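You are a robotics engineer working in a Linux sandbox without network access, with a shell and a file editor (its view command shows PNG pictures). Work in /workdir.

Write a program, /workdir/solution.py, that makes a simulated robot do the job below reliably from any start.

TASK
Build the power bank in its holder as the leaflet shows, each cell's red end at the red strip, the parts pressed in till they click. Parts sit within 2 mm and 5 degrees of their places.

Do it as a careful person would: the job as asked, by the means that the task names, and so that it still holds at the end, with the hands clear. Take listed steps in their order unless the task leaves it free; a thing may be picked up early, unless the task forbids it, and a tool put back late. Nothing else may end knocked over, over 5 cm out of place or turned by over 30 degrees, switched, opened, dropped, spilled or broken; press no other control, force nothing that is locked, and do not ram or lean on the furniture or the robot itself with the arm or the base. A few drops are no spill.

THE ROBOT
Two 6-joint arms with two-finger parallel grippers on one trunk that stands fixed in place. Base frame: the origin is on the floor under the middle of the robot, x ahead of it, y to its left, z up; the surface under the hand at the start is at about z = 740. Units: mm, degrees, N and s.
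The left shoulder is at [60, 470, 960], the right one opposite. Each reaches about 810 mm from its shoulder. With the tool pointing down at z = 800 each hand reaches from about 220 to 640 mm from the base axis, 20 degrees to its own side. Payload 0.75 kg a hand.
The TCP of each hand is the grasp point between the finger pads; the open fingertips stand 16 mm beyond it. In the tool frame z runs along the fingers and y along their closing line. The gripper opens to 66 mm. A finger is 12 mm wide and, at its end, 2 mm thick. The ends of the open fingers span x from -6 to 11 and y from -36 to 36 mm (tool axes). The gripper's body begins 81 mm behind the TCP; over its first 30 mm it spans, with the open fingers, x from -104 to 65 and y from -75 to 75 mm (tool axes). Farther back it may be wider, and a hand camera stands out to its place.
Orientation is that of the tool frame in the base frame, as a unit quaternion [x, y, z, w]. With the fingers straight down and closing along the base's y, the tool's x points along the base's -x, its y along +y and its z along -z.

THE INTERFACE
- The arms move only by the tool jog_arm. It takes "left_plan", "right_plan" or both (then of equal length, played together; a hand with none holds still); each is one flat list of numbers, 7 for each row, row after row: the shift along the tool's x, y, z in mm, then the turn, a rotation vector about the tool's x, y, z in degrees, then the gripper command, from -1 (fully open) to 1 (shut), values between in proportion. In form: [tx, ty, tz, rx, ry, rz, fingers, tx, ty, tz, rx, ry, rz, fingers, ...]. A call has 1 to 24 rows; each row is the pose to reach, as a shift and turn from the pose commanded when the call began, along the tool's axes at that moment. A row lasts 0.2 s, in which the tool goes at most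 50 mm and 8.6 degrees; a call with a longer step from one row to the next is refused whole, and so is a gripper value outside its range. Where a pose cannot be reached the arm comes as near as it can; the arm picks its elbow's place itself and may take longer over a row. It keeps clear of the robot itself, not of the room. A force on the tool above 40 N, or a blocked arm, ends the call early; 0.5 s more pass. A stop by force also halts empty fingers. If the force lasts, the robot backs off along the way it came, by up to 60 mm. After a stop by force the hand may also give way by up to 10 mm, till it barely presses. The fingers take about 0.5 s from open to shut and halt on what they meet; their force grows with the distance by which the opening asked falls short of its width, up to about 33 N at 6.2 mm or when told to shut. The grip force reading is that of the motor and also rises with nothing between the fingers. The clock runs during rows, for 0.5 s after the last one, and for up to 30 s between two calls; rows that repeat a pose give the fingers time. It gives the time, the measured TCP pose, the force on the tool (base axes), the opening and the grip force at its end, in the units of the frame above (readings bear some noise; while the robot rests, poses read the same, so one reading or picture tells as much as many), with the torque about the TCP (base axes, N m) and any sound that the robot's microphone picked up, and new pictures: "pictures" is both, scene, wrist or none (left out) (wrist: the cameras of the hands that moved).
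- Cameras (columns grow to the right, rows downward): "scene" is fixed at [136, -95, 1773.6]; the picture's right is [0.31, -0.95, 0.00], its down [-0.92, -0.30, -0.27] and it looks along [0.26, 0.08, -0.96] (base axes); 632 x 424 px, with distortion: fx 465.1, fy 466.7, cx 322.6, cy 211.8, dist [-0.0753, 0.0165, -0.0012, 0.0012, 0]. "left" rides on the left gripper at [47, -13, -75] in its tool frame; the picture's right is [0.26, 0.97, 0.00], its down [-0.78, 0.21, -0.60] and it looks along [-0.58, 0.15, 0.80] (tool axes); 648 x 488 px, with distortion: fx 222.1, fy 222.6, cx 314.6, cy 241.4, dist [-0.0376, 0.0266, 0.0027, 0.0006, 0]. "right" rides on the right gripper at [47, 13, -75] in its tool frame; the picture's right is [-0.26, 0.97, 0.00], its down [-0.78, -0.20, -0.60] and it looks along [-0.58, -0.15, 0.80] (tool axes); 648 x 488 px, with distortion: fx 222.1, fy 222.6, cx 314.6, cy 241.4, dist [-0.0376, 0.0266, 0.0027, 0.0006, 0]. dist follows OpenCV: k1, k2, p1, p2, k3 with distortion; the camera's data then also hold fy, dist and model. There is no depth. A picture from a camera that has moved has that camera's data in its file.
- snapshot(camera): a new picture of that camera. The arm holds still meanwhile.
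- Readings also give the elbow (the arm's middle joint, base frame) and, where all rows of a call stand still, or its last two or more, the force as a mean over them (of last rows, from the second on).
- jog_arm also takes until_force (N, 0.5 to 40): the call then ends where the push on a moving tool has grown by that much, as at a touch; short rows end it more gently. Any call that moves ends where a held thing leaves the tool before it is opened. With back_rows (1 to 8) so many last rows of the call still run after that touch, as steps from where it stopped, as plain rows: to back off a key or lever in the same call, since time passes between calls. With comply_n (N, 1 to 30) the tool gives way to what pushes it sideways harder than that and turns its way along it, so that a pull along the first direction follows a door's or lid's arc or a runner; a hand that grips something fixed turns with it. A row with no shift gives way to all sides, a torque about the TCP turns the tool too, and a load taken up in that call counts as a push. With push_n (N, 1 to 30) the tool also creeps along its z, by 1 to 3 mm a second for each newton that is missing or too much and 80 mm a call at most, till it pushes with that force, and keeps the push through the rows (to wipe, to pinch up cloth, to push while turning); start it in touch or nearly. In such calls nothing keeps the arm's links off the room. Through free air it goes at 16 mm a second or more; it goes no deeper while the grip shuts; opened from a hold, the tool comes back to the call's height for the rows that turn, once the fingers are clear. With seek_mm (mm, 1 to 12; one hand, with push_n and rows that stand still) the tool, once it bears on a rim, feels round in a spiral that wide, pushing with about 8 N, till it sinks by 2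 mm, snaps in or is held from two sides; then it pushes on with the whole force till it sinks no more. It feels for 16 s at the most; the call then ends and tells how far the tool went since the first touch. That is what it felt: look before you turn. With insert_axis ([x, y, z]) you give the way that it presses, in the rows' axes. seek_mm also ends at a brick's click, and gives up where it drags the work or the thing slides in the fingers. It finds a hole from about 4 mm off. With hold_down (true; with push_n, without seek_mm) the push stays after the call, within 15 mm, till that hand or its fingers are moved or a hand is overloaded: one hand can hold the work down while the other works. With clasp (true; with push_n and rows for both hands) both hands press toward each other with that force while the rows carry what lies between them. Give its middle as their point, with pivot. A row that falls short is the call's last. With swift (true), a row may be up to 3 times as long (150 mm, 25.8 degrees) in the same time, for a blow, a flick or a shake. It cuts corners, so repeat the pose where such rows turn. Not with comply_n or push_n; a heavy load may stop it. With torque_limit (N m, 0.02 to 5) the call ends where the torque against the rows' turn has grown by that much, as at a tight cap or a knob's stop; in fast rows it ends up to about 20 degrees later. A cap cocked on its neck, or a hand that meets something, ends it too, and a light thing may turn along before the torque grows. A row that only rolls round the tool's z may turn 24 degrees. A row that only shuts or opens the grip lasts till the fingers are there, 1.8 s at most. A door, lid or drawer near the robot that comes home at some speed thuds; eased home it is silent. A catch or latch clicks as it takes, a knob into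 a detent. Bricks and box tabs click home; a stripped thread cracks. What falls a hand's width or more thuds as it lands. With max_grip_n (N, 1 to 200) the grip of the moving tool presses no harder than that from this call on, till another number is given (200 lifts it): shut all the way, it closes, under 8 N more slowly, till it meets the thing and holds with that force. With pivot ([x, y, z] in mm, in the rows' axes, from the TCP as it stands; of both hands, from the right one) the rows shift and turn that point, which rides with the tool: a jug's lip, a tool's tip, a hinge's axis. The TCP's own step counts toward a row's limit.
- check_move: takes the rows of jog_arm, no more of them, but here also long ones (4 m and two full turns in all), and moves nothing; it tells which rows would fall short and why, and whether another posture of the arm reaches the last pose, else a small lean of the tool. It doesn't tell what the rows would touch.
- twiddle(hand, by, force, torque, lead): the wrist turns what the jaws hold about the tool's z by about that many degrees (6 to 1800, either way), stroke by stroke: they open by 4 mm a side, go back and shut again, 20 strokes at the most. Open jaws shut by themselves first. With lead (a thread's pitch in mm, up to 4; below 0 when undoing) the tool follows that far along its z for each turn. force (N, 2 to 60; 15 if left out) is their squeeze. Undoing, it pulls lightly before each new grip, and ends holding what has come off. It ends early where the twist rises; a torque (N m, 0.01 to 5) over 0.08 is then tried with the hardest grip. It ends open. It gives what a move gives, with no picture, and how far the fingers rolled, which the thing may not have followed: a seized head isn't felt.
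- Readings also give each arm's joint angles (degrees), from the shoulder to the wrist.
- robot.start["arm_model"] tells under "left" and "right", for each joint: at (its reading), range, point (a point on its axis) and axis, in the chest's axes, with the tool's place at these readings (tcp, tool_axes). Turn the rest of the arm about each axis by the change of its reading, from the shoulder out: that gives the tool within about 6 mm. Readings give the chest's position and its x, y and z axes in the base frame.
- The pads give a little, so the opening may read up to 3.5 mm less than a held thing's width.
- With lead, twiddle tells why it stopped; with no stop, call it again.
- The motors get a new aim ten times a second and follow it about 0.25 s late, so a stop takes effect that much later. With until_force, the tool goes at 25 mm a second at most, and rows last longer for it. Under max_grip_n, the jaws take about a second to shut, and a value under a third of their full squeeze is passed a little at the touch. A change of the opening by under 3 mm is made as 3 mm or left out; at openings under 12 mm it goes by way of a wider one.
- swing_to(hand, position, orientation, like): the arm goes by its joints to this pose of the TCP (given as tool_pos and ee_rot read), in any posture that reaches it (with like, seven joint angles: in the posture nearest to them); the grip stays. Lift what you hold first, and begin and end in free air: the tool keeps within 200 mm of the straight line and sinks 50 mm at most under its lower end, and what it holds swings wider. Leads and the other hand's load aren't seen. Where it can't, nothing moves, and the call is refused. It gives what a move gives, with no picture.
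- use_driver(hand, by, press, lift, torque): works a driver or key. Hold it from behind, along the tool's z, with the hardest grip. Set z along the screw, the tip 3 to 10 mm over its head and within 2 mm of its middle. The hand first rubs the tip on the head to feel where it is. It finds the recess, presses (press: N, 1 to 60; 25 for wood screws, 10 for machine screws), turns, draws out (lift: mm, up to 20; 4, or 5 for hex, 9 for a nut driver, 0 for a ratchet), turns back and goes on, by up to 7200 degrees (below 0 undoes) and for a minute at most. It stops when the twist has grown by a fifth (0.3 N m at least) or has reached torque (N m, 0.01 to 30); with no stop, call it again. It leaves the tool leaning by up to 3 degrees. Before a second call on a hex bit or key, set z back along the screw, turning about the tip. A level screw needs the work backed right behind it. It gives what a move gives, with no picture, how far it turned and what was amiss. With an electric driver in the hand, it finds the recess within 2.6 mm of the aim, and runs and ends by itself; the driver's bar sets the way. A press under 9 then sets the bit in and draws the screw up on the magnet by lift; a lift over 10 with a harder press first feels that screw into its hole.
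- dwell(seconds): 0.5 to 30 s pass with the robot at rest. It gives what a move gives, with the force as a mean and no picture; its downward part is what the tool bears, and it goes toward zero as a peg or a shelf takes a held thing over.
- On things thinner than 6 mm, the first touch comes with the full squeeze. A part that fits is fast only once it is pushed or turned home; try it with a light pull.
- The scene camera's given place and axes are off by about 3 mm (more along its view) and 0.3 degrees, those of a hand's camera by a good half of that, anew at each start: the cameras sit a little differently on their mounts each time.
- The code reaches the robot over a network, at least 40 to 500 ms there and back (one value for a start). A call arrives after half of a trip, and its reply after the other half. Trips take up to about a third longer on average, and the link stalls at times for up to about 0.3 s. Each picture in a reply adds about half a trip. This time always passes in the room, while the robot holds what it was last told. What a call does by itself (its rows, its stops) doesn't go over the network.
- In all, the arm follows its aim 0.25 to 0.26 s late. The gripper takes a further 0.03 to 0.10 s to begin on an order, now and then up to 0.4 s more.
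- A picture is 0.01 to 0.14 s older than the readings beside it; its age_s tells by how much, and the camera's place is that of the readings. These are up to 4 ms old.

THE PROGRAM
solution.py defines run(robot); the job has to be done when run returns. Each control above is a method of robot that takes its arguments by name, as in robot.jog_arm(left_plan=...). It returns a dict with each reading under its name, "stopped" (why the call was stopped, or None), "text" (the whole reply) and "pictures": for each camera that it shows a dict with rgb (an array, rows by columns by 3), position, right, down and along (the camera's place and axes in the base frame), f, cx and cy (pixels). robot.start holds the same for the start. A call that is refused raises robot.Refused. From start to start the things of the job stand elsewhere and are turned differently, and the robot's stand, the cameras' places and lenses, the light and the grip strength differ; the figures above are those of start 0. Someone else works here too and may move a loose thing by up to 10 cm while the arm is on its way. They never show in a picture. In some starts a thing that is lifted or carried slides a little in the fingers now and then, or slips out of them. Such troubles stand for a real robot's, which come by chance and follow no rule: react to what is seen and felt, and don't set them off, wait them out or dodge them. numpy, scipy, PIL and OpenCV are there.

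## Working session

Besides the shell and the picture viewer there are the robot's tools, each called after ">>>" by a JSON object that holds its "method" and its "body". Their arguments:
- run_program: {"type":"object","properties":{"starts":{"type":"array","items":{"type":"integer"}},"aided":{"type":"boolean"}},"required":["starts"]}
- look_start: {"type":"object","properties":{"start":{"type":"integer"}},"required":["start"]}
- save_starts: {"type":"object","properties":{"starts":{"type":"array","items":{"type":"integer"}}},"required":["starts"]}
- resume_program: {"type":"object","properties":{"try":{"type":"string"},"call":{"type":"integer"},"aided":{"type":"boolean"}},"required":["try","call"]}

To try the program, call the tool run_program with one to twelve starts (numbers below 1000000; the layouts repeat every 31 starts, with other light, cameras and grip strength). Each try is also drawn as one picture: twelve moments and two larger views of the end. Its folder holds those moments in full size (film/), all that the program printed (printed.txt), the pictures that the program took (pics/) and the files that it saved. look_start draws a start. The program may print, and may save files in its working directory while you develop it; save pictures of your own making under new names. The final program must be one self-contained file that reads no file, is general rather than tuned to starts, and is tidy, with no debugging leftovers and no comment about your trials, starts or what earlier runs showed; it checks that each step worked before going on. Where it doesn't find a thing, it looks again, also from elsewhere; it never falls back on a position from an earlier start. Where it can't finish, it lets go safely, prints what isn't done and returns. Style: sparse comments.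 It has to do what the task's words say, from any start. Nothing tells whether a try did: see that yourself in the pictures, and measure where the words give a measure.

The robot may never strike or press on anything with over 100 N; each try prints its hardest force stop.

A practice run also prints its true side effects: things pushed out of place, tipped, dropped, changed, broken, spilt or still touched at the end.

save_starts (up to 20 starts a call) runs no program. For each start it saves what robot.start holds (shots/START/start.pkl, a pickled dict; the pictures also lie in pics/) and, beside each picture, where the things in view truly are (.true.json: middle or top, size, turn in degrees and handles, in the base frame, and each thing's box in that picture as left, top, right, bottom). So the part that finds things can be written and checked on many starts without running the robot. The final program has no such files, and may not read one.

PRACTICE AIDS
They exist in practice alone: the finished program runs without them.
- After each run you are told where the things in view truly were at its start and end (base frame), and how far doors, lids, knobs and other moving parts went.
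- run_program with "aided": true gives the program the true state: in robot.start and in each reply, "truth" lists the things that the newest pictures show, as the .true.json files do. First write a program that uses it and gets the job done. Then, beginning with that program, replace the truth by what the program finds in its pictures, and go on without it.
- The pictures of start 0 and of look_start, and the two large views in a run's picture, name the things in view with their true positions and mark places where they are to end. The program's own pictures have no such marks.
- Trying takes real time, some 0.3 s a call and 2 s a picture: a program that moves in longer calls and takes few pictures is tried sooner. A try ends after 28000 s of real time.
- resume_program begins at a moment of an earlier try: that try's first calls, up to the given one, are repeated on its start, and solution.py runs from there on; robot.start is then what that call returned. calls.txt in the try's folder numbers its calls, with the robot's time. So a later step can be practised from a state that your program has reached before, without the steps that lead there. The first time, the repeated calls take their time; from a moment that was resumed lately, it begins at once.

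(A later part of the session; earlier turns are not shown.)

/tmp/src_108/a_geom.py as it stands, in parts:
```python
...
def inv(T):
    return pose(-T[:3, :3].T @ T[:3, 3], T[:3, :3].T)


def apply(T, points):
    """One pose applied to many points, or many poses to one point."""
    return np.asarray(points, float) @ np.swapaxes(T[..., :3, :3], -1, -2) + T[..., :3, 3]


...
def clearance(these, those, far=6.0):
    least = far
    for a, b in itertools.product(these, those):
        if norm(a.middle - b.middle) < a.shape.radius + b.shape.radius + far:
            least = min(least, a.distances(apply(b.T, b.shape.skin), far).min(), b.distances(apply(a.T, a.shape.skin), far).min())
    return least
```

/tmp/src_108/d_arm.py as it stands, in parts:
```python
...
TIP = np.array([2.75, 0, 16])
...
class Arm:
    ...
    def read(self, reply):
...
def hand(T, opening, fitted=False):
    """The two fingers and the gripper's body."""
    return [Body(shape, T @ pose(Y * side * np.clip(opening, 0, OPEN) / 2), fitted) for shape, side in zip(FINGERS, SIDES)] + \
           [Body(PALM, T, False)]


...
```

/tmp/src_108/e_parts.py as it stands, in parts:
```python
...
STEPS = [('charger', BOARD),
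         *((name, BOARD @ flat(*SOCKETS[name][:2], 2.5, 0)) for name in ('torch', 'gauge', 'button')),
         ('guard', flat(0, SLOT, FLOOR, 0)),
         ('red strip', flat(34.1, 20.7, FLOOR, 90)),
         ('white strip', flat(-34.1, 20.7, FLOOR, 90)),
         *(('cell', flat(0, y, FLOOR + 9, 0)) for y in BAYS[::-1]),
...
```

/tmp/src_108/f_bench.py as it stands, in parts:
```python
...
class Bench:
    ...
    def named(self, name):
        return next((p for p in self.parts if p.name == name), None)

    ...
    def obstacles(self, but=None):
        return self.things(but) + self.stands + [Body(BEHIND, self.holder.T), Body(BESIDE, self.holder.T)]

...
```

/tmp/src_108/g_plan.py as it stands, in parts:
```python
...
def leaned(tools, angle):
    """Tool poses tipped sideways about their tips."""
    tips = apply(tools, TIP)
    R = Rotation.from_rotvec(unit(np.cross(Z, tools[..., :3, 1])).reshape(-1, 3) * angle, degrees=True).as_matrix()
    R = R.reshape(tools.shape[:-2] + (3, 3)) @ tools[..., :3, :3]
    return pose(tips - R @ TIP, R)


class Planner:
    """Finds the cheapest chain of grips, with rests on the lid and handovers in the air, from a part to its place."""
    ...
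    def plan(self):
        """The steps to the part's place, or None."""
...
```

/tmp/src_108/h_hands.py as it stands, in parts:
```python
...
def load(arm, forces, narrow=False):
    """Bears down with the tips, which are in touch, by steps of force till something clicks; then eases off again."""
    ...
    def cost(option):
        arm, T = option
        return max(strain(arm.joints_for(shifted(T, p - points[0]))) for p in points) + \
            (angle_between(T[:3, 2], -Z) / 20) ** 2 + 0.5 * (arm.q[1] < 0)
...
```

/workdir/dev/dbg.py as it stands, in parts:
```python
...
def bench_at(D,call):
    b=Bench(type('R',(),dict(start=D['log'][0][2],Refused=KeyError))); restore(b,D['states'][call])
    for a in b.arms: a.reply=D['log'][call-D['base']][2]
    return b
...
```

View /tmp/v.png

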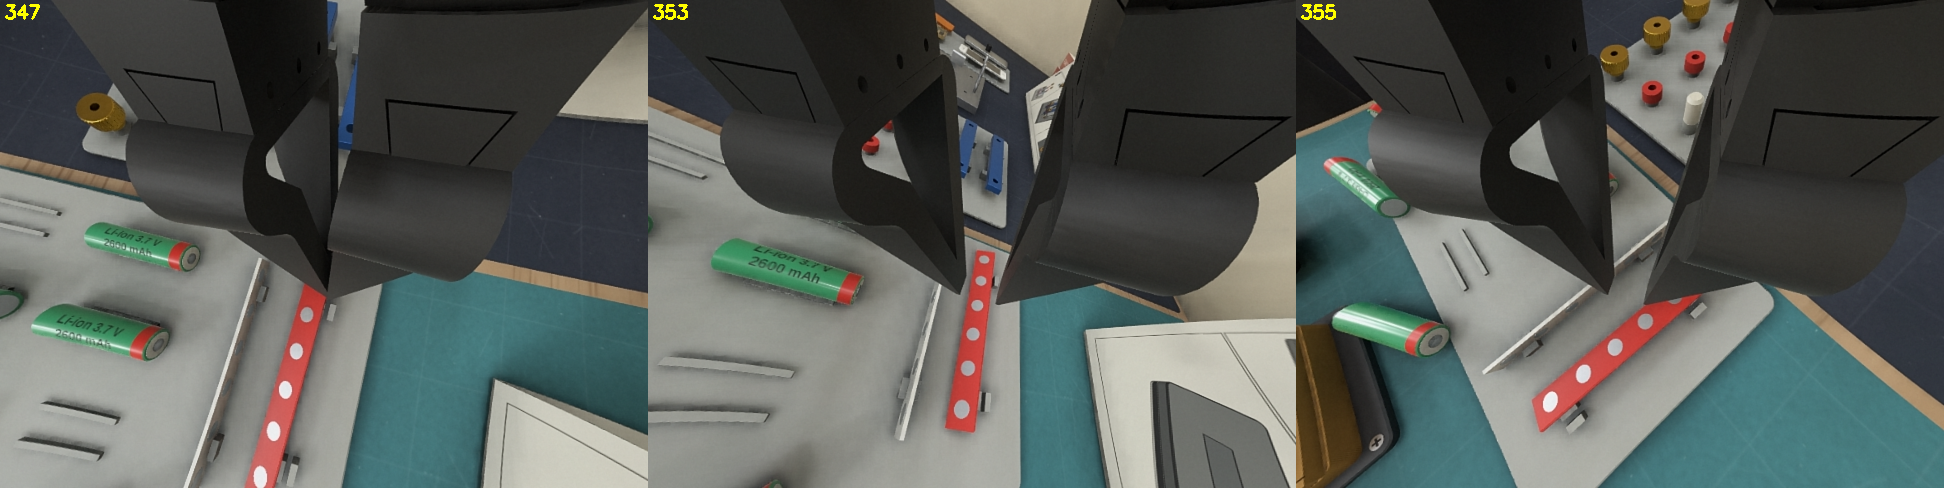

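```bash
cd /workdir && sed -n '1,135p' src/e_parts.py; sed -n '57,64p' src/b_models.py; grep -n "def long_tray\|long tray" -A6 src/b_models.py | head -30; sed -n '/^def find_lean/,/^def [a-z_]*(/p;/^def fit_ends/,/^def [a-z_]*(/p' src/e_parts.py
```

```text
# ---------------------------------------------------------------- the parts: their places and the ways to hold them

def grasps(close, width, tips, tilts, rise=5, cost=0.0, along=-Z):
    """Tool poses in a part's frame that pinch along an axis, tilted about it, with their widths and costs."""
    found = []
    for tip, tilt, flip in itertools.product(np.reshape(tips, (-1, 3)), tilts, SIDES):
        z = turn(close * tilt) @ along
        R = np.c_[np.cross(close * flip, z), close * flip, z]
        found.append((pose(tip - along * rise * abs(np.sin(np.radians(tilt))) - R @ TIP, R), width, cost + abs(tip[0]) / 60))
    return found


def small_grasps(close, width, height):
    tilts = [0, 12, 24, 36, 42, 48, 54, 66, 78, 90, 102, 114, 126, 138, 156, 180]
    return [g for sign in SIDES for tilt in tilts[sign < 0:]
            for g in grasps(close, width, Z * height + turn(close * sign * tilt) @ Z * 1.2 * (tilt > 20), [sign * tilt], 0)]


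def end_grasps(length, tilts, cost=1):
    """Grips from end to end, good only for fetching a part that lies."""
    return [g for tilt in tilts for g in grasps(Z, length, Z * length / 2 - turn(Z * tilt) @ X, [tilt], 0, cost, X)]


TILTS = np.arange(-48, 49, 8)
UPRIGHT, ON_FACE, ON_SIDE, UPSIDE_DOWN = (pose(rotation=turn(v)) for v in (0 * X, 90 * X, 90 * Y, 180 * X))
LEANING = [pose(rotation=turn(Y * angle)) for angle in (-30, -15, 15, 30)]
STRIP_GRIPS = -56, -44, -30, -15, 0, 15, 30, 44, 56
HALF_TURN = [UPRIGHT, flat(0, 0, 0, 180)]


class Kind:
    """A sort of thing: how it looks and may lie, the turns that leave it the same, and the ways to hold it."""

    def __init__(self, name, colour, lies=(UPRIGHT,), symmetries=(UPRIGHT,), grips=(), rests=(), drop=1, entry=1.7, count=1, turn=180):
        self.name, self.shape, self.entry, self.count, self.turn = name, SHAPES[name], entry, count, turn
        self.step = np.clip(np.sort(self.shape.high - self.shape.low)[1] / 4, 3, 14)
        self.marks, self.sketch = Marks(self.shape, colour, 140, 1.5 + self.step / 3), Marks(self.shape, colour, 30, 1.5 + self.step)
        self.lies, self.symmetries, self.rests, self.drop = np.array(lies), np.array(symmetries), rests, drop
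        self.grips, self.widths, self.costs = (np.array([g[k] for g in grips]) for k in range(3))
        self.axis, self.thin = {'cell': X, 'button': Z}.get(name), bool(self.shape.high[1] < 2)
        self.nose, self.small, self.room = 8 * (name == 'cell'), bool(self.shape.radius < 20), 6.5 if name == 'charger' else 9

    def likes(self, T, other):
        """The pose that looks the same as T and is turned least from another."""
        options = T @ self.symmetries
        if self.axis is not None:
            options = [S @ pose(rotation=turn(self.axis * twist_about(inv(S) @ other, self.axis))) for S in options]
        return min(options, key=lambda S: gap(S, other)[1])


def twist_about(T, axis):
    q = Rotation.from_matrix(T[:3, :3]).as_quat()
    return wrap(2 * np.degrees(np.arctan2(q[:3] @ axis, q[3])))


def plate(name, colour, thickness, places):
    """A plate is held by its faces, and by its edges only to pick it up where it lies flat."""
    grips = grasps(Y, thickness, [(x, 0, 10.5) for x in places], TILTS)
    grips += grasps(Z, 17, [(x, 0.9 - thickness / 2, 8.5) for x in places if abs(x) < 35], TILTS, 5, 0, -Y)
    return Kind(name, colour, (UPRIGHT, ON_FACE, inv(ON_FACE)), HALF_TURN, grips, drop=3, entry=9, turn=90)


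KINDS = {kind.name: kind for kind in (
    Kind('holder', AMBER, turn=30), Kind('short tray', PALE, turn=60), Kind('long tray', PALE, turn=45), Kind('lid', STEEL),
    Kind('cell', MINT, symmetries=[pose(rotation=turn(X * a)) for a in (0, -10, 10, -20, 20, -30, 30)],
         grips=grasps(Y, 18, [(x, 0, -3) for x in (-24, -12, 0, 12, 24)], TILTS, 4), rests=[UPRIGHT], drop=10, entry=16, count=6),
    Kind('charger', GREEN, rests=[UPRIGHT],
         grips=grasps(X, 12.35, (10.9, -7.5, 4.8), TILTS) + grasps(Y, 29.6, [(x, 0, 1) for x in (-10, 10)], TILTS, 5, 8)),
    plate('red strip', RED, 2, STRIP_GRIPS), plate('white strip', WHITE, 2, STRIP_GRIPS),
    plate('guard', BLUE, 3, (-23, -12, 0, 12, 23)),
    Kind('torch', YELLOW, (UPRIGHT, ON_SIDE, ON_FACE, UPSIDE_DOWN), HALF_TURN,
         small_grasps(X, 10, 7) + small_grasps(Y, 12, 7) + end_grasps(14, range(0, 180, 12), 8), (UPRIGHT, ON_SIDE, ON_FACE)),
    Kind('button', ORANGE, (UPRIGHT, ON_FACE),
         [flat(0, 0, 0, yaw) @ end for yaw in range(0, 360, 15) for end in (UPRIGHT, shifted(UPSIDE_DOWN, 17 * Z))],
         small_grasps(X, 9, 8.5) + end_grasps(17, [0]), (UPRIGHT, ON_FACE, UPSIDE_DOWN)),
    Kind('gauge', WHITE, (UPRIGHT, ON_FACE, ON_SIDE, UPSIDE_DOWN), HALF_TURN,
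         small_grasps(X, 26, 8) + small_grasps(Y, 11, 8) + end_grasps(16, range(6, 180, 12)), (UPRIGHT, ON_FACE)))}
LEVELS = {SHAPES['long tray']: [6], SHAPES['short tray']: [6, 15], SHAPES['lid']: [13], SHAPES['shell']: [FLOOR, 26]}
RACKS = {'charger': ('short tray', flat(45, -47.5, 15, -4)), 'guard': ('short tray', flat(73.5, 35.7, 6, 90)),
         'red strip': ('long tray', flat(118, 0, 6, 90)), 'white strip': ('long tray', flat(72, 0, 6, 90))}
TRAYS = SHAPES['long tray'], SHAPES['short tray']
BOARD = flat(0, POCKET, FLOOR + 0.5, 0)
STEPS = [('charger', BOARD),
         *((name, BOARD @ flat(*SOCKETS[name][:2], 2.5, 0)) for name in ('torch', 'gauge', 'button')),
         ('guard', flat(0, SLOT, FLOOR, 0)),
         ('red strip', flat(34.1, 20.7, FLOOR, 90)),
         ('white strip', flat(-34.1, 20.7, FLOOR, 90)),
         *(('cell', flat(0, y, FLOOR + 9, 0)) for y in BAYS[::-1]),
         ('lid', flat(0, 0, 25.9, 0))]


class Part(Body):
    def __init__(self, name, T):
        super().__init__(SHAPES[name], T)
        self.name, self.kind, self.symmetries = name, KINDS[name], KINDS[name].symmetries
        self.seated, self.propped, self.score, self.failures = False, False, 0, 0

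    @property
    def foot(self):
        return apply(self.T, self.shape.points)[:, 2].min()

    @property
    def prone(self):
        return self.kind.thin and abs(self.T[2, 1]) > 0.99


def resting(shape, T, level):
    """The pose raised or lowered till the shape stands on a level."""
    return shifted(T, Z * (level - apply(T, shape.points)[:, 2].min()))


def levelled(part):
    """The pose of a part set square on the face that it nearly lies on."""
    axis = max(part.T[:3, :3].T if part.kind.axis is None else [part.T[:3, :3] @ part.kind.axis], key=lambda v: abs(v[2]))
    square = Z * np.sign(axis[2]) if abs(axis[2]) > 0.55 else axis * (1, 1, 0)
    return turned(part.T, unit(np.cross(axis, square)) * angle_between(axis, square), part.middle)


# ---------------------------------------------------------------- finding things in pictures

def borne(points, supports, level):
    """Which of the points have something right under them at a level, and room above."""
    def distances(z):
        p = np.c_[points, np.full(len(points), z)]
        return np.min([np.full(len(p), z - TABLE)] + [b.shape.distances(apply(inv(b.T), p)) for b in supports], 0)
    return (distances(level) < 3) & (distances(level + 3) > -2)


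def levels_of(supports):
    return {TABLE} | {round(b.T[2, 3] + h) for b in supports for h in LEVELS.get(b.shape, [])}


def lowered(part, view, level):
def strip_shape(colour):
    """On white the contacts look darker or lighter with the light, so they are left out there."""
    return Shape([box(-65, 65, -1, 1, 0, 17, colour)] +
                 [prism(circle(x, 9, 4.5, 12), -1.2, 1.2, STEEL, pose(rotation=turn(X * 90)))
                  for x in range(-55, 56, 22) if colour != WHITE])


def cell_shape():
92:          'long tray': tray_shape(150, [(x, y + s * 8, 23, 1.3, 9) for x in (-104, -6) for y in (-54, 0, 54) for s in SIDES] +
93-                                  [(x + s * 3.2, y, 2, 5, 12) for x in (72, 118) for y in (-44, 44) for s in SIDES]),
94-          'short tray': tray_shape(100, [(73.5 + s * 3.8, y, 2, 5, 12) for y in (16, 55.5) for s in SIDES] +
95-                                   [(0, 54, 10.5, 4.3, 11), (-60, -25, 4, 4.8, 11), (-66, 45, 3, 3, 11), (46, -48, 24, 10, 15)]),
96-          'red strip': strip_shape(RED), 'white strip': strip_shape(WHITE),
97-          'gauge': Shape([box(-13, 13, -5.4, 5.4, 0, 16, WHITE), box(-12.2, 12.2, -4.9, 4.9, 16, 16.1, INK)]),
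98-          'torch': Shape([box(-5, 5, -5.95, 5.95, 0, 13.75, YELLOW), prism(circle(0, 0, 4, 16), 13.75, 14, MIRROR)]),
def fit_ends(name, T, view, others, depth):
    """A plate slid lengthwise and along the line of sight till its ends fit, which are too short to count in a general fit."""
    part = Part(name, T)
    part.fitted = True
    slides = [12 * T[:3, 0], depth * unit(part.middle - view.T[:3, 3])]
    Fit([(view, [part] + others)], [freedom([part], part.middle, slides, 0)], (36, 10))
    refine(part, [view], others, 1.5, (5, 3))
    return part


def find_lean(part, views, others):
def find_lean(part, views, others):
    """Lets a block lean where it then fits several views clearly better, as when it is propped on an edge."""
    fit, shares = Part(part.name, part.T), []
    fit.fitted = True
    for lean in (0, 0, 12, 12):
        freedoms = [freedom([fit], fit.middle, 2, (lean, lean, 5))] + [freedom([v], v.T[:3, 3], 1.5, 0) for v in views]
        Fit([(v, [fit] + others) for v in views], freedoms, (14, 6, 3), 250)
        shares.append(share(fit))
    if shares[-1] > max(shares[:2]) + 0.06 and gap(levelled(fit), fit.T)[1] > 10:
        part.T, part.propped = resting(fit.shape, fit.T, max(fit.foot, TABLE)), True


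def top_shown(part, view):
```

```bash
cd /workdir && sed -n '/^def lowered/,/^def fit_ends/p;/^def search/,$p' src/e_parts.py; cat > /tmp/c.py <<'EOF'
exec(open('/workdir/dev/pre.py').read())
D=load('109_start348'); b=bench_at(D,355); p=b.named('red strip'); goal=b.shell.T@STEPS[5][1]
tray=b.named('long tray'); print(p.T.round(2), tray.T[:3,3], p.foot, (inv(tray.T)@p.T)[:3,3], p.prone)
P=Planner(b,p,goal); print('finite firsts',np.isfinite(P.cost[0]).sum((0,2)), np.sort(P.cost[0].ravel())[:5], 'seat',np.isfinite(P.cost[1]).sum((0,2)))
c0=P.cost[0].copy()
print(P.plan(), len(P.checked), np.isfinite(P.cost[0]).sum((0,2)))
around=b.obstacles(p)
for s,a,g in list(zip(*np.where(np.isfinite(c0))))[::12]:
    T=leaned(P.poses[0,s]@P.grips[g],P.leans[s,a,g]); H=hand(T,P.widths[g]+9)
    print(s,a,g,round(c0[s,a,g],1),P.widths[g],apply(P.grips[g],TIP).round(0),[(o.name if hasattr(o,'name') else '?',round(clearance(H[:2],[o]),1)) for o in around if clearance(H[:2],[o])<3])
EOF
python /tmp/c.py
```

```text
def lowered(part, view, level):
    """The part's pose moved along the line of sight till it stands on a level."""
    ray = part.middle - view.T[:3, 3]
    return shifted(part.T, ray / ray[2] * (level - part.foot))


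def candidates(kind, lies, views, supports, region, limit):
    """Rough poses at which a thing's colours agree with the views, the best first."""
    shape, marks, step, poses = kind.shape, kind.marks, kind.step, []
    yaws = np.linspace(-180, 180, int(np.clip(6 * shape.radius / step, 12, 60)), endpoint=False)
    turns = np.array([flat(0, 0, 0, yaw) for yaw in yaws if abs(yaw) <= kind.turn])
    pixels = [np.argwhere(v.likeness(marks.colours[0])[::2, ::2] > 0.5)[:, ::-1] * 2 for v in views]
    levels = levels_of([] if shape in TRAYS else supports)
    for lie, level, stand in itertools.product(lies, levels, (0, 20) if kind.name == 'lid' else (0,)):
        T = resting(shape, lie, level + stand)
        middle = apply(T, shape.middle)
        seeds = np.vstack([np.zeros((0, 3))] + [v.on_level(p, middle[2]) for v, p in zip(views, pixels) if len(p)])
        seeds = np.rint(seeds[region(seeds), :2] / step).astype(int)
        votes = np.zeros((512, 512), np.float32)
        np.add.at(votes, tuple(seeds.T + 200), 1)
        votes = cv2.blur(votes, (9, 9) if kind.name == 'holder' else (3, 3))
        seeds = np.argwhere(votes > 0.15)
        seeds = (seeds[np.argsort(-votes[tuple(seeds.T)])] - 200) * step
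        seeds = seeds[borne(seeds, supports, level)][:1500]
        found = np.tile(turns @ shifted(T, -middle * (1, 1, 0)), (len(seeds), 1, 1, 1))
        found[..., :2, 3] += seeds[:, None]
        poses.append(found.reshape(-1, 4, 4))
    poses, rng = np.concatenate(poses), np.random.default_rng(0)
    for body, u in itertools.product(supports, (-0.7, 0, 0.7)):
        spine = apply(inv(body.T), apply(poses, shape.middle + X * u * shape.high[0]))
        near = np.flatnonzero(((spine > body.shape.low - 5) & (spine < body.shape.high + 5)).all(1))
        depths = np.concatenate([body.shape.distances(p) for p in np.array_split(spine[near], len(near) // 10000 + 1)])
        poses = np.delete(poses, near[depths < min(shape.high - shape.middle) - 5], 0)
    for pattern in (kind.sketch, marks):
        poses = poses[np.argsort(-pattern.agreement(poses, views)[0])[:1500]]
    poses = distinct(kind, poses, 3 * limit + 6)
    for size in (0.7, 0.5, 0.35, 0.2) if len(poses) else ():
        steps = rng.normal(size=(50, 4)) * size * (step, step, 2.5, yaws[1] - yaws[0]) * (np.arange(50) > 0)[:, None]
        slides = rng.normal(size=50) * size * shape.high[0] / 7 * (np.arange(50) % 2)
        tried = np.array([[shifted(turned(T, Z * s[3], apply(T, shape.middle)), s[:3] + T[:3, 0] * (1, 1, 0) * slide)
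                           for s, slide in zip(steps, slides)] for T in poses])
        score = marks.agreement(tried.reshape(-1, 4, 4), views)[0].reshape(len(poses), -1)
        poses = tried[np.arange(len(poses)), score.argmax(1)][np.argsort(-score.max(1))]
    return distinct(kind, poses, limit)


def distinct(kind, poses, limit):
    """The first of the poses that differ from one another."""
    kept = []
    while len(poses) and len(kept) < limit:
        kept.append(poses[0])
        near = norm(apply(poses, kind.shape.middle) - apply(poses[0], kind.shape.middle)) < max(6, kind.shape.radius / 3)
        same = (poses[0] @ kind.symmetries)[:, None, :3, :3]
        alike = (poses[:, :3, :3] * same).sum((2, 3)).max(0) > 1 + 2 * np.cos(np.radians(30))
        poses = poses[~(near & alike)]
    return np.array(kept)


def refine(part, views, others, size=3.0, reaches=(10, 5, 3), gripping=False):
    """Fits a lying thing in several views, as the last of them sees it, and gives it a score."""
    lean = size / 2 if gripping else 2 * size if part.shape.radius < 70 else min(size / 4, 0.8)
    if part.kind.small or part.prone:  # its lean cannot be told well enough from pictures
        part.T, lean = part.T if part.propped else levelled(part), 0
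    shifts, axes = (size, size, min(size, 4)), np.diag([lean, lean, min(3 * size, 60 * size / part.shape.radius)])
    if level := part.kind.thin and abs(part.T[2, 0]) < 0.01:  # from the side, a slope is easily taken for a turn
        axes = np.array([lean * part.T[:3, 0], axes[2]])
    if gripping and part.kind.thin and abs(part.T[2, 1]) < 0.9:  # edge-on, little but its heading and its place across can be told
        shifts, axes = part.T[:3, :3].T * [[size / 8], [size], [size / 8]], part.T[None, :3, 2] * size / 2
    if part.kind.axis is not None:
        along = part.T[:3, :3] @ part.kind.axis
        axes = (axes - np.outer(axes @ along, along)).round(6)
    for body in others:
        body.fitted = False
    part.fitted = True
    seeing = [v for v in views if part.kind.marks.agreement(part.T[None], [v])[1][0] > 0.15]
    starts = [v.T for v in seeing]
    freedoms = [freedom([v], v.T[:3, 3], 0.002 * norm(v.T[:3, 3] - part.middle), 0.1) for v in seeing]
    Fit([(v, [part] + others) for v in seeing], [freedom([part], part.middle, shifts, axes)] + freedoms, reaches, 250)
    weights = (0.3, 0.8) if part.name == 'white strip' else (1, 0.5)  # in shade it has the colour of its tray
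    part.score = np.dot(weights, (part.kind.marks.agreement(part.T[None], views)[0][0], share(part)))
    part.score -= 0.1 * (part.kind.thin and not level)
    if seeing:
        part.T = starts[-1] @ inv(seeing[-1].T) @ part.T
    for view, T in zip(seeing, starts):
        view.T = T
    if part.shape in TRAYS:
        part.T = flat(*part.T[:2, 3], TABLE, heading(part.T[:3, 0]))
    if part.kind.thin and part.T[2, 2] > 0.95:  # a slight lean is hard to see, and the fingers take it out
        part.T = turned(part.T, -part.T[:3, 0] * np.degrees(np.arcsin(part.T[2, 1])), apply(part.T, 13 * Z))


def fit_ends(name, T, view, others, depth):
def search(name, views, others, region, wanted=1, lies=None, hints=()):
    """The likeliest places of a kind of thing, fitted and scored, the best first."""
    kind = KINDS[name]
    for view in views if region or hints else ():
        view.cover(others)
    rough = candidates(kind, kind.lies if lies is None else lies, views, others, region, wanted + 2) if region else []
    found = [Part(name, T) for T in [*hints, *rough] + [T @ pose(rotation=turn(Y)) for T in rough if kind.thin and T[2, 2] > 0.5]]
    for k, part in enumerate(found):
        if kind.shape in TRAYS:
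            refine(part, views, others, 15, (36, 12))
        refine(part, views, others)
        part.score += 0.2 * (k < len(hints))
    found = [p for p in found if p.score > 0.5 + 0.2 * kind.small and share(p) > (0.55 if name == 'white strip' else 0.25)]
    return sorted(found, key=lambda p: -p.score)
[[ -0.03  -0.    -1.   641.98]
 [ -1.     0.     0.03 208.06]
 [  0.     1.    -0.   747.15]
 [  0.     0.     0.     1.  ]] [526.67 204.02 740.  ] 745.925579913546 [115.26   5.36   7.15] True
finite firsts [4 0] [ 8.89  9.65 10.73 15.56   inf] seat [12 36]
None 6 [0 0]
0 0 253 15.6 17 [-30.   2.   8.] [('long tray', np.float64(-1.5))]
```

```bash
cd /workdir; ls; wc -l src/*; cat /tmp/c.py; cat src/j_job.py
```

```text
dev
e
mk
pics
runs
shots
solution.py
src
start0
v
   185 src/a_geom.py
   102 src/b_models.py
   324 src/c_vision.py
   232 src/d_arm.py
   272 src/e_parts.py
   366 src/f_bench.py
   152 src/g_plan.py
   442 src/h_hands.py
    97 src/hh_awkward.py
   143 src/i_lid.py
   176 src/j_job.py
  2491 total
exec(open('/workdir/dev/pre.py').read())
D=load('109_start348'); b=bench_at(D,355); p=b.named('red strip'); goal=b.shell.T@STEPS[5][1]
tray=b.named('long tray'); print(p.T.round(2), tray.T[:3,3], p.foot, (inv(tray.T)@p.T)[:3,3], p.prone)
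P=Planner(b,p,goal); print('finite firsts',np.isfinite(P.cost[0]).sum((0,2)), np.sort(P.cost[0].ravel())[:5], 'seat',np.isfinite(P.cost[1]).sum((0,2)))
c0=P.cost[0].copy()
print(P.plan(), len(P.checked), np.isfinite(P.cost[0]).sum((0,2)))
around=b.obstacles(p)
for s,a,g in list(zip(*np.where(np.isfinite(c0))))[::12]:
    T=leaned(P.poses[0,s]@P.grips[g],P.leans[s,a,g]); H=hand(T,P.widths[g]+9)
    print(s,a,g,round(c0[s,a,g],1),P.widths[g],apply(P.grips[g],TIP).round(0),[(o.name if hasattr(o,'name') else '?',round(clearance(H[:2],[o]),1)) for o in around if clearance(H[:2],[o])<3])


# ---------------------------------------------------------------- the job

def prepare(bench):
    """Calibrates the arms on the holder and finds the loose things."""
    for _ in range(3):
        with contextlib.suppress(Setback):
            for arm in bench.arms:
                arm.steady()
                bench.park(arm)
                bench.find_mount(arm)
            bench.find_holder()
            for arm in bench.arms:
                bench.tour(arm)
            views = bench.survey()
            bench.sight_afar(views)
            return bench.take_stock(views)
    raise GiveUp('the table could not be looked over')


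def locate(bench, name):
    """The next loose part of a kind, made sure of by a close look."""
    for slant in ((0, 0), (0.6, 0), (0, 0.6), (0, -0.6), None):
        for _ in range(4):
            loose = [p for p in bench.parts if p.name == name and not p.seated]
            if not loose:
                break
            part = min(loose, key=lambda p: norm(p.middle - bench.holder.middle) + 500 * p.failures)
            if bench.examine(part):
                return part
            bench.parts.remove(part)
            bench.look_round(part.middle)
        if slant:
            bench.take_stock(bench.survey(slant))
    raise GiveUp(f'no {name} was found')


def recover(bench):
    """Gets both hands into free air after a setback, and gives the parts that they have lost."""
    lost = []
    for arm in bench.arms:
        arm.push = np.zeros(3)
        if arm.held and (not gripped(arm) or arm.stops > 1 or arm.held is bench.other(arm).held and gripped(bench.other(arm))):
            part = arm.held
            let_go(arm, 14)
            lost += [part] * (part is not bench.other(arm).held)
    for arm in sorted(bench.arms, key=lambda arm: arm.held is not None):
        if arm.tip[2] < TABLE + 70:
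            rise(arm, 40)
        arm.steady()
        if not arm.held:
            bench.park(arm)
    return lost


def missing_clicks(bench):
    return sum(p.seated and not p.kind.thin for p in bench.parts) - bench.link.clicks


def lies_in(part, place):
    off = overhang(part, part.kind.likes(place, part.T))
    return norm(off[:, :2]).max() < 6 and off[:, 2].max() < 15


def fallen_in(bench, name, place):
    """A small part that is lost, if it stands in its socket."""
    if KINDS[name].small and not bench.named(name):
        part = Part(name, place)
        bench.parts.append(part)
        if in_place(bench, part):
            return part
        bench.parts.remove(part)
    return None


def put_in(bench, name, place):
    """Takes a part to its place step by step, planning anew after each, till it is seated."""
    part, amiss, stuck, bench.tried = None, False, 0, []
    for _ in range(40):
        try:
            if amiss:
                part, amiss = None, False
                for lost in recover(bench):
                    bench.parts.remove(lost)
                    bench.look_round(lost.middle * (1, 1, 0) + Z * TABLE)
            if not bench.named('lid'):
                locate(bench, 'lid')
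            bearer, goal = next((arm for arm in bench.arms if arm.held), None), bench.shell.T @ place
            part = bearer.held if bearer else part or fallen_in(bench, name, goal) or locate(bench, name)
            if name == 'lid':
                return close(bench, part, place)
            if not bearer and lies_in(part, goal) and (missing_clicks(bench) < 0 or not part.kind.thin and press_home(bench, part, goal)):
                part.T, part.seated = goal, True
                return
            steps = None if part.propped and not stuck else Planner(bench, part, goal).plan()
            if bearer and (steps is None or part.failures > 1):
                set_down(bench, bearer)
                part.failures, part = 0, None
            elif steps is None:
                part.failures += 1
                if part.failures > 1:
                    stuck += not (part.kind.small and fetch(bench, part) or not part.kind.thin and shove(bench, part))
                    part.failures = 1
                if stuck > 2:
                    raise GiveUp(f'there is no way to take the {name} to its place')
                part = None
            else:
                step = steps[0]
                bench.tried += [(s.arm, leaned(s.T @ s.grip, s.lean)) for s in (step, step.taker) if s]
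                bench.park(bench.other(step.arm))
                {'pick': pick, 'rest': rest, 'pass': hand_over, 'seat': seat}[step.what](bench, part, step)
                if part.seated:
                    return
        except (Setback, ValueError):  # the latter where a fit has nothing to go by
            amiss = True
        if any(arm.stops > 4 for arm in bench.arms):
            raise GiveUp('a hand is caught')
    raise GiveUp(f'the {name} would not go in')


def look_over(bench):
    """After a pop: presses home again what still lies in its place, and takes the others for lost."""
    seated = sorted((p for p in bench.parts if p.seated and not p.kind.thin), key=lambda p: (p.name == 'charger', -p.middle[1]))
    for part in seated:
        with contextlib.suppress(Setback):
            covered = part.name == 'charger' and any(p.name == 'gauge' and p.seated for p in bench.parts)
            if missing_clicks(bench) > 0 and not covered:
                recover(bench)
                if in_place(bench, part):
                    press_home(bench, part, part.T, tries=1)
                else:
                    bench.parts.remove(part)
                    bench.look_round(part.middle)


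def undone(bench):
    """The steps whose parts are not in their places."""
    return [(name, place) for name, place in STEPS if not any(
        p.seated and p.name == name and norm(p.middle - apply(bench.shell.T @ place, p.shape.middle)) < 10 for p in bench.parts)]


def build(bench):
    prepare(bench)
    for _ in range(2 * len(STEPS)):
        put_in(bench, *undone(bench)[0])
        if not undone(bench):
            return
        look_over(bench)


def withdraw(bench):
    """Leaves the hands empty and clear of the work."""
    for _ in range(3):
        try:
            recover(bench)
            for arm in bench.arms:
                if arm.held:
                    set_down(bench, arm)
                    bench.park(arm)
            return
        except Setback:
            continue


def run(robot):
    bench = Bench(robot)
    try:
        build(bench)
    except (GiveUp, Setback) as trouble:
        print(f'Stopped, since {trouble}.')
    withdraw(bench)
    if undone(bench):
        print(f'Not put in: {", ".join(name for name, _ in undone(bench))}.')
    else:
        print('The power bank is built' + (', but a part in it has come loose.' if missing_clicks(bench) > 0 else '.'))
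```

```bash
cd /workdir; cat src/hh_awkward.py; cat src/g_plan.py
```

```text
# ---------------------------------------------------------------- parts that lie where no proper grip gets at them

def set_down(bench, arm):
    """Puts the held part on a free spot of the table, as it is held."""
    around, grid = bench.obstacles(), np.mgrid[-180:60:20, -280:281:20, 0:1].reshape(3, -1).T + bench.holder.T[:3, 3]
    ways = [shifted(turned(arm.tool, Z * yaw, arm.tip), -arm.tip) for yaw in (0, -30, 30, -60, 60, -90, 90)]
    spots = np.vstack([shifted(T, grid + Z * (0.5 - lowest(bench.loaded(arm, T)))) for T in ways])
    strains = bench.strain(arm, spots)
    for room, limit in ((25, 1), (14, 3), (7, 8), (2, 30)):
        for T in (spots[k] for k in np.argsort(strains) if strains[k] < limit):
            if clearance(bench.loaded(arm, T)[::-1], around, room) >= room:
                bench.travel(arm, hover(arm, T, 25))
                glide(arm, T, step=3, free=False)
                let_go(arm, 10)
                return rise(arm, 40)
    raise Setback('no spot is free')


def pinches(bench, part, step):
    """All grips on a lying part that an arm can take, the best first."""
    points, options = apply(part.T, part.shape.points), []
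    for arm, up in itertools.product(bench.arms, np.arange(0, min(part.middle[2] - part.foot - 0.5, 5), 1.5)):
        for T, cost in zip(*stances(bench, arm, part.middle + Z * up, step)):
            width, (x, y, z) = np.ptp(points @ T[:3, 1]), np.abs(T[:3, 1] @ part.T[:3, :3])
            skew = 1 - max(x, y, z, np.hypot(x, y) * (part.kind.axis is not None))
            if skew < 0.07:  # pinched more askew, it would shoot away
                options.append((cost + width / 2 + up + 60 * skew, Step('pick', arm, inv(part.T) @ T, width, part.T)))
    return [step for _, step in sorted(options, key=lambda option: option[0])]


def fetch(bench, part):
    """Pinches a part in whatever way works and puts it down where there is room; false if there is no way."""
    around = bench.obstacles(part)
    for grid, room in ((3, 3), (3, 0.2), (1, 0.2), (1, -1.5)):
        for step in pinches(bench, part, grid):
            if all(clearance([body], around, 3) >= room for body in hand(part.T @ step.grip, step.width + part.kind.room)[::-1]):
                bench.tried.append((step.arm, part.T @ step.grip))
                bench.park(bench.other(step.arm))
                grasp(bench, part, step)
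                step.arm.width = max(step.arm.opening + 1, 6)
                check_grip(step.arm)
                lift(bench, step.arm)
                set_down(bench, step.arm)
                return True
    return False


def shoves(part):
    """Where the tips may be set to slide a part, which way, and how hard they bear down: behind it, or on top of a block."""
    if part.name != 'cell':
        ways, corners = [turn(Z * yaw) @ X for yaw in range(0, 360, 15)], apply(part.T, part.shape.points) - part.middle
        return [(part.middle + way * ((corners @ way).min() - 8), way, 0) for way in ways] + \
               [(part.middle + Z * (corners[:, 2].max() + 2), way, 5) for way in ways[::2]]
    frame = flat(*part.middle, heading(part.T[:3, 0]))
    ways = [((-40, y, -2), X) for y in (0, -3, 3, -6, 6)] + [((x, -17, -2), Y) for x in (0, -27, 27)]
    return [(apply(frame, np.multiply(point, (side, side, 1))), frame[:3, :3] @ way * side, 0) for point, way in ways for side in SIDES]


def shove(bench, part):
    """Slides a part with shut fingers to where there is more room; false if there is no way."""
    around, options = [b for b in bench.obstacles(part) if norm(b.middle - part.middle) < b.shape.radius + 220], []
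    skin = np.vstack([apply(b.T, b.shape.skin[::5]) for b in hand(np.eye(4), 0)])
    spine = part.middle + np.outer(np.linspace(-0.75, 0.75, 5), part.T[:3, 0] * part.shape.high[0])

    def room(shift):
        return clearance([Body(part.shape, shifted(part.T, shift))], around, 1)

    def trouble(shift):
        free = np.min([b.distances(spine + shift + 18 * Z, 30) for b in around], 0)
        far = min(norm((part.middle + shift - arm.shoulder)[:2]) for arm in bench.arms)
        return max(far - 640, 0) / 4 - (free.max() + free.mean()) / 2
    for (tip, way, force), arm in itertools.product(shoves(part), bench.arms):
        T, cost = stances(bench, arm, tip)
        for shift in np.outer(range(0, 100, 15), way):
            points = skin @ T[:, :3, :3].swapaxes(1, 2) + T[:, None, :3, 3] + shift
            tight = 4 - np.min([b.distances(points, 4).min(1) for b in around], 0)
            cost = np.maximum(cost, strain(arm.joints_for(shifted(T, shift))) + tight ** 3)
            T, cost = T[cost < 30], cost[cost < 30]
            if not len(T) or room(shift + Z) < min(room(Z), 0) - 1 or not bench.on_mat(part.middle + shift) and shift[0] < 0:
                break
            if trouble(shift) < trouble(0 * Z) - 1:
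                own = trouble(shift) + norm(shift) / 30 + norm(np.cross(tip - part.middle, way)) / 4
                options += [(own + cost[k] / 3, arm, T[k], shift, force) for k in np.argsort(cost)[:8]]
    for _, arm, T, shift, force in sorted(options, key=lambda option: option[0]):
        if (force or clearance(hand(T, 0), [part]) > -2) and \
                all(clearance(hand(shifted(T, s), 0), around, 2) > 1.5 for s in [*np.linspace(shift, 0, 7), 20 * Z, shift + 20 * Z]):
            bench.tried.append((arm, T))
            bench.park(bench.other(arm))
            T = reach(bench, part, Step('shove', arm, inv(part.T) @ T, 0, part.T), 0)
            for arm.push, end in ((-force * Z, T), (unit(shift) * force / 2 - force * Z, shifted(T, shift))):
                glide(arm, end, step=3, free=False)
            arm.push, part.T = np.zeros(3), shifted(part.T, shift)
            rise(arm, 40)
            return True
    return False


# ---------------------------------------------------------------- planning how a part gets to its place

LEG = 6.0
LEANS = np.array([0, -5, 5, -10, 10, -16, 16])


class Step:
    """One arm with one grip, and the pose of the part at which it is taken or left."""

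    def __init__(self, what, arm, grip, width, T, lean=0, taker=None):
        self.what, self.arm, self.grip, self.width, self.T, self.lean, self.taker = what, arm, grip, width, T, lean, taker


def nosed(T, angle):
    """A pose with its far end tipped down."""
    return turned(T, Y * angle, T[:3, 3])


def leaned(tools, angle):
    """Tool poses tipped sideways about their tips."""
    tips = apply(tools, TIP)
    R = Rotation.from_rotvec(unit(np.cross(Z, tools[..., :3, 1])).reshape(-1, 3) * angle, degrees=True).as_matrix()
    R = R.reshape(tools.shape[:-2] + (3, 3)) @ tools[..., :3, :3]
    return pose(tips - R @ TIP, R)


class Planner:
    """Finds the cheapest chain of grips, with rests on the lid and handovers in the air, from a part to its place."""

    def __init__(self, bench, part, seat):
        self.bench, self.part, kind = bench, part, part.kind
        self.grips, self.widths, own = kind.grips, kind.widths, kind.costs
        self.bearer = next((arm for arm in bench.arms if arm.held is part), None)
        if self.bearer:
            self.grips, self.widths = np.r_[self.grips, [inv(self.bearer.hold)]], np.r_[self.widths, self.bearer.width]
            own = np.r_[own, -3]
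        lid, yaws = bench.named('lid'), range(0, 360, 20)
        rests = [resting(part.shape, lid.T @ flat(0, y, 0, yaw) @ rest, lid.T[2, 3] + 13) for y in (-30, 15, 55) for rest in kind.rests
                 for yaw in (yaws[:1] if part.name == 'button' and abs(rest[2, 2]) > 0.5 else yaws)
                 if part.name != 'cell' or abs(np.sin(np.radians(yaw))) < 0.7]
        self.poses = np.array([part.T, nosed(seat, kind.nose / 2)] + rests)[:, None] @ part.symmetries
        tools = self.poses[:, :, None] @ self.grips
        floors = np.array([part.foot, TABLE] + [lid.T[2, 3] + 13] * len(rests))
        self.cost = np.stack([self.effort(arm, tools, floors[:, None, None]) for arm in bench.arms], 2)  # by pose, symmetry, arm and grip
        firsts = np.array([np.stack([self.effort(arm, leaned(tools[0], lean), part.foot) for arm in bench.arms], 1) +
                           abs(lean) / 2.5 + 20 * (kind.thin and abs(lean) > 12) for lean in LEANS])
        self.cost[0], self.leans = firsts.min(0), LEANS[firsts.argmin(0)]
        off_middle, too_flat = np.abs(apply(self.grips, TIP)[:, 0]), np.maximum(angle_between(tools[1, ..., :3, 2], -Z) - 45, 0)
        self.cost[1] = 2 * self.cost[1] + off_middle / 8 + 12 * (off_middle > 18) * (part.name == 'cell')
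        self.cost[1] += (too_flat[:, None] / 3) ** 2 * kind.small
        self.cost += own
        self.checked, self.hop = set(), np.full((2, len(own), len(own)), np.inf)
        if kind.shape.radius > 30:
            self.weigh_handovers()

    def weigh_handovers(self):
        """Finds the cost of passing the part from each grip of one hand to each grip of the other."""
        rolls = (-45, 0, 45) if self.part.kind.thin else (0,)
        self.airs = np.array([flat(x, y, 850, yaw) @ pose(rotation=turn(X * roll))
                              for x in (370, 430) for y in (-70, 0, 70) for yaw in range(0, 360, 30) for roll in rolls])
        self.air = np.array([self.effort(arm, self.airs[:, None] @ self.grips, TABLE) for arm in self.bench.arms])
        normals = np.array([turn(Y * a) @ X for a in range(-40, 41, 8)] + [unit(X + t * (Y - Z)) for t in np.arange(-2, 2.1, 0.25)])
        hands = [hand(grip, max(width + 9, 20)) for grip, width in zip(self.grips, self.widths)]
        spans = np.array([np.vstack([apply(b.T, b.shape.points) for b in bodies]) for bodies in hands]) @ normals.T
        apart = (spans.min(1)[:, None] - spans.max(1)).max(2)
        hop = functools.reduce(np.minimum, (left[:, None] + right for left, right in zip(*self.air)))
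        hop += np.where(np.maximum(apart, apart.T) > 10, LEG, np.inf)
        self.hop = np.array([hop, hop.T])

    def effort(self, arm, tools, floor):
        """The cost of each pose of the tool, as far as that can be told without looking at the things around it."""
        up = tools[..., 2, :]
        tips = np.min([up[..., :3] @ (x, 0, 16) for x in (-2.2, 7.7)], 0) + up[..., 3] - np.abs(up[..., 1]) * (self.widths / 2 + 6)
        palm = (up[..., :3] @ PALM.points.T).min(-1) + up[..., 3]
        ok = (tips > floor + 0.7) & (palm > TABLE + 16) & (up[..., 2] < -0.5)
        T, cost = tools[ok], np.full(ok.shape, np.inf)
        tilt = np.degrees(np.arccos(-T[:, 2, 2].clip(-1, 1)))
        slant = np.degrees(np.arccos(T[:, 2, :3] @ unit(arm.mount[:3, 3] - TIP)))
        cost[ok] = self.bench.strain(arm, T) + (tilt / 36) ** 2 + (slant / 55) ** 2 + \
            (T[:, 2, 1] / 0.25) ** 2 + np.maximum(TABLE + 30 - palm[ok], 0) / 8
        return cost

    def fits(self, k, s, a, g):
        """Checks a grip against the things around a pose and adds the cost of a tight fit; false if that is news."""
        if (k, s, a, g) in self.checked:
            return True
        T, around = leaned(self.poses[k, s] @ self.grips[g], self.leans[s, a, g] * (k == 0)), self.bench.obstacles(self.part)
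        if k == 1:
            drop = drop_for(self.bench, self.part, T, self.widths[g], 3 * (g == len(self.part.kind.grips)))
            extra = np.inf if drop is None else drop / (4 if self.part.name == 'cell' else 1)
            extra += (3 - clearance(hand(T, self.widths[g] + 5)[:2], around, 3)) ** 2 / 2 * self.part.kind.small
        else:
            bodies = [hand(shifted(T, Z * up), self.widths[g] + self.part.kind.room) for up in (0, 12)]
            room = min(min(clearance(b[:2], around), clearance(b[2:], around, 10) - 4) for b in bodies)
            extra = np.inf if room < 0.5 else (6 - room) ** 2 / 6
        self.checked.add((k, s, a, g))
        self.cost[k, s, a, g] += extra
        return extra < 0.3

    def plan(self):
        """The steps to the part's place, or None."""
        while True:
            cost = self.cost.min(1)
            holding = [cost[1]]
            for _ in range(3):
                lying = (cost[2:] + holding[-1]).min((1, 2), initial=np.inf)
                rested = (cost[2:] + lying[:, None, None] + LEG).min(0, initial=np.inf)
                holding.append(np.minimum.reduce([cost[1], rested, (self.hop + holding[-1][::-1, None]).min(2)]))
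            steps, uses = [], []

            def use(what, k, a, g):
                s = self.cost[k, :, a, g].argmin()
                uses.append((k, s, a, g))
                lean = self.leans[s, a, g] * (k == 0)
                steps.append(Step(what, self.bench.arms[a], self.grips[g], self.widths[g], self.poses[k, s], lean))

            def take(k, then):
                a, g = np.unravel_index((cost[k] + then).argmin(), then.shape)
                use('pick', k, a, g)
                return a, g
            a, g = (self.bench.arms.index(self.bearer), len(self.grips) - 1) if self.bearer else take(0, holding[-1])
            if not np.isfinite(holding[-1][a, g] + (0 if self.bearer else cost[0, a, g])):
                return None
            for then in holding[-2::-1]:
                rested = cost[2:, a, g] + (cost[2:] + then).min((1, 2), initial=np.inf) + LEG
                passed = self.hop[a, g] + then[1 - a]
                if cost[1, a, g] <= min(rested.min(initial=np.inf), passed.min()):
                    break
                if rested.min(initial=np.inf) < passed.min():
                    use('rest', rested.argmin() + 2, a, g)
                    a, g = take(rested.argmin() + 2, then)
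                else:
                    h = passed.argmin()
                    T = self.airs[(self.air[a, :, g] + self.air[1 - a, :, h]).argmin()]
                    taker = Step('take', self.bench.arms[1 - a], self.grips[h], self.widths[h], T)
                    steps.append(Step('pass', self.bench.arms[a], self.grips[g], self.widths[g], T, taker=taker))
                    a, g = 1 - a, h
            use('seat', 1, a, g)
            if all([self.fits(*u) for u in uses]):
                return steps


def drop_for(bench, part, T, width, more=0):
    """How far above its place a part has to be let go for the fingers to have room."""
    around = bench.obstacles(part)
    for drop in np.arange(0, part.kind.drop + more + 0.1, 1.0):
        bodies = hand(shifted(T, Z * drop), width + 2)
        if clearance(bodies[:2], around, 2) > 0.3 and clearance(bodies[2:], around) > 4:
            return drop
    return None
```

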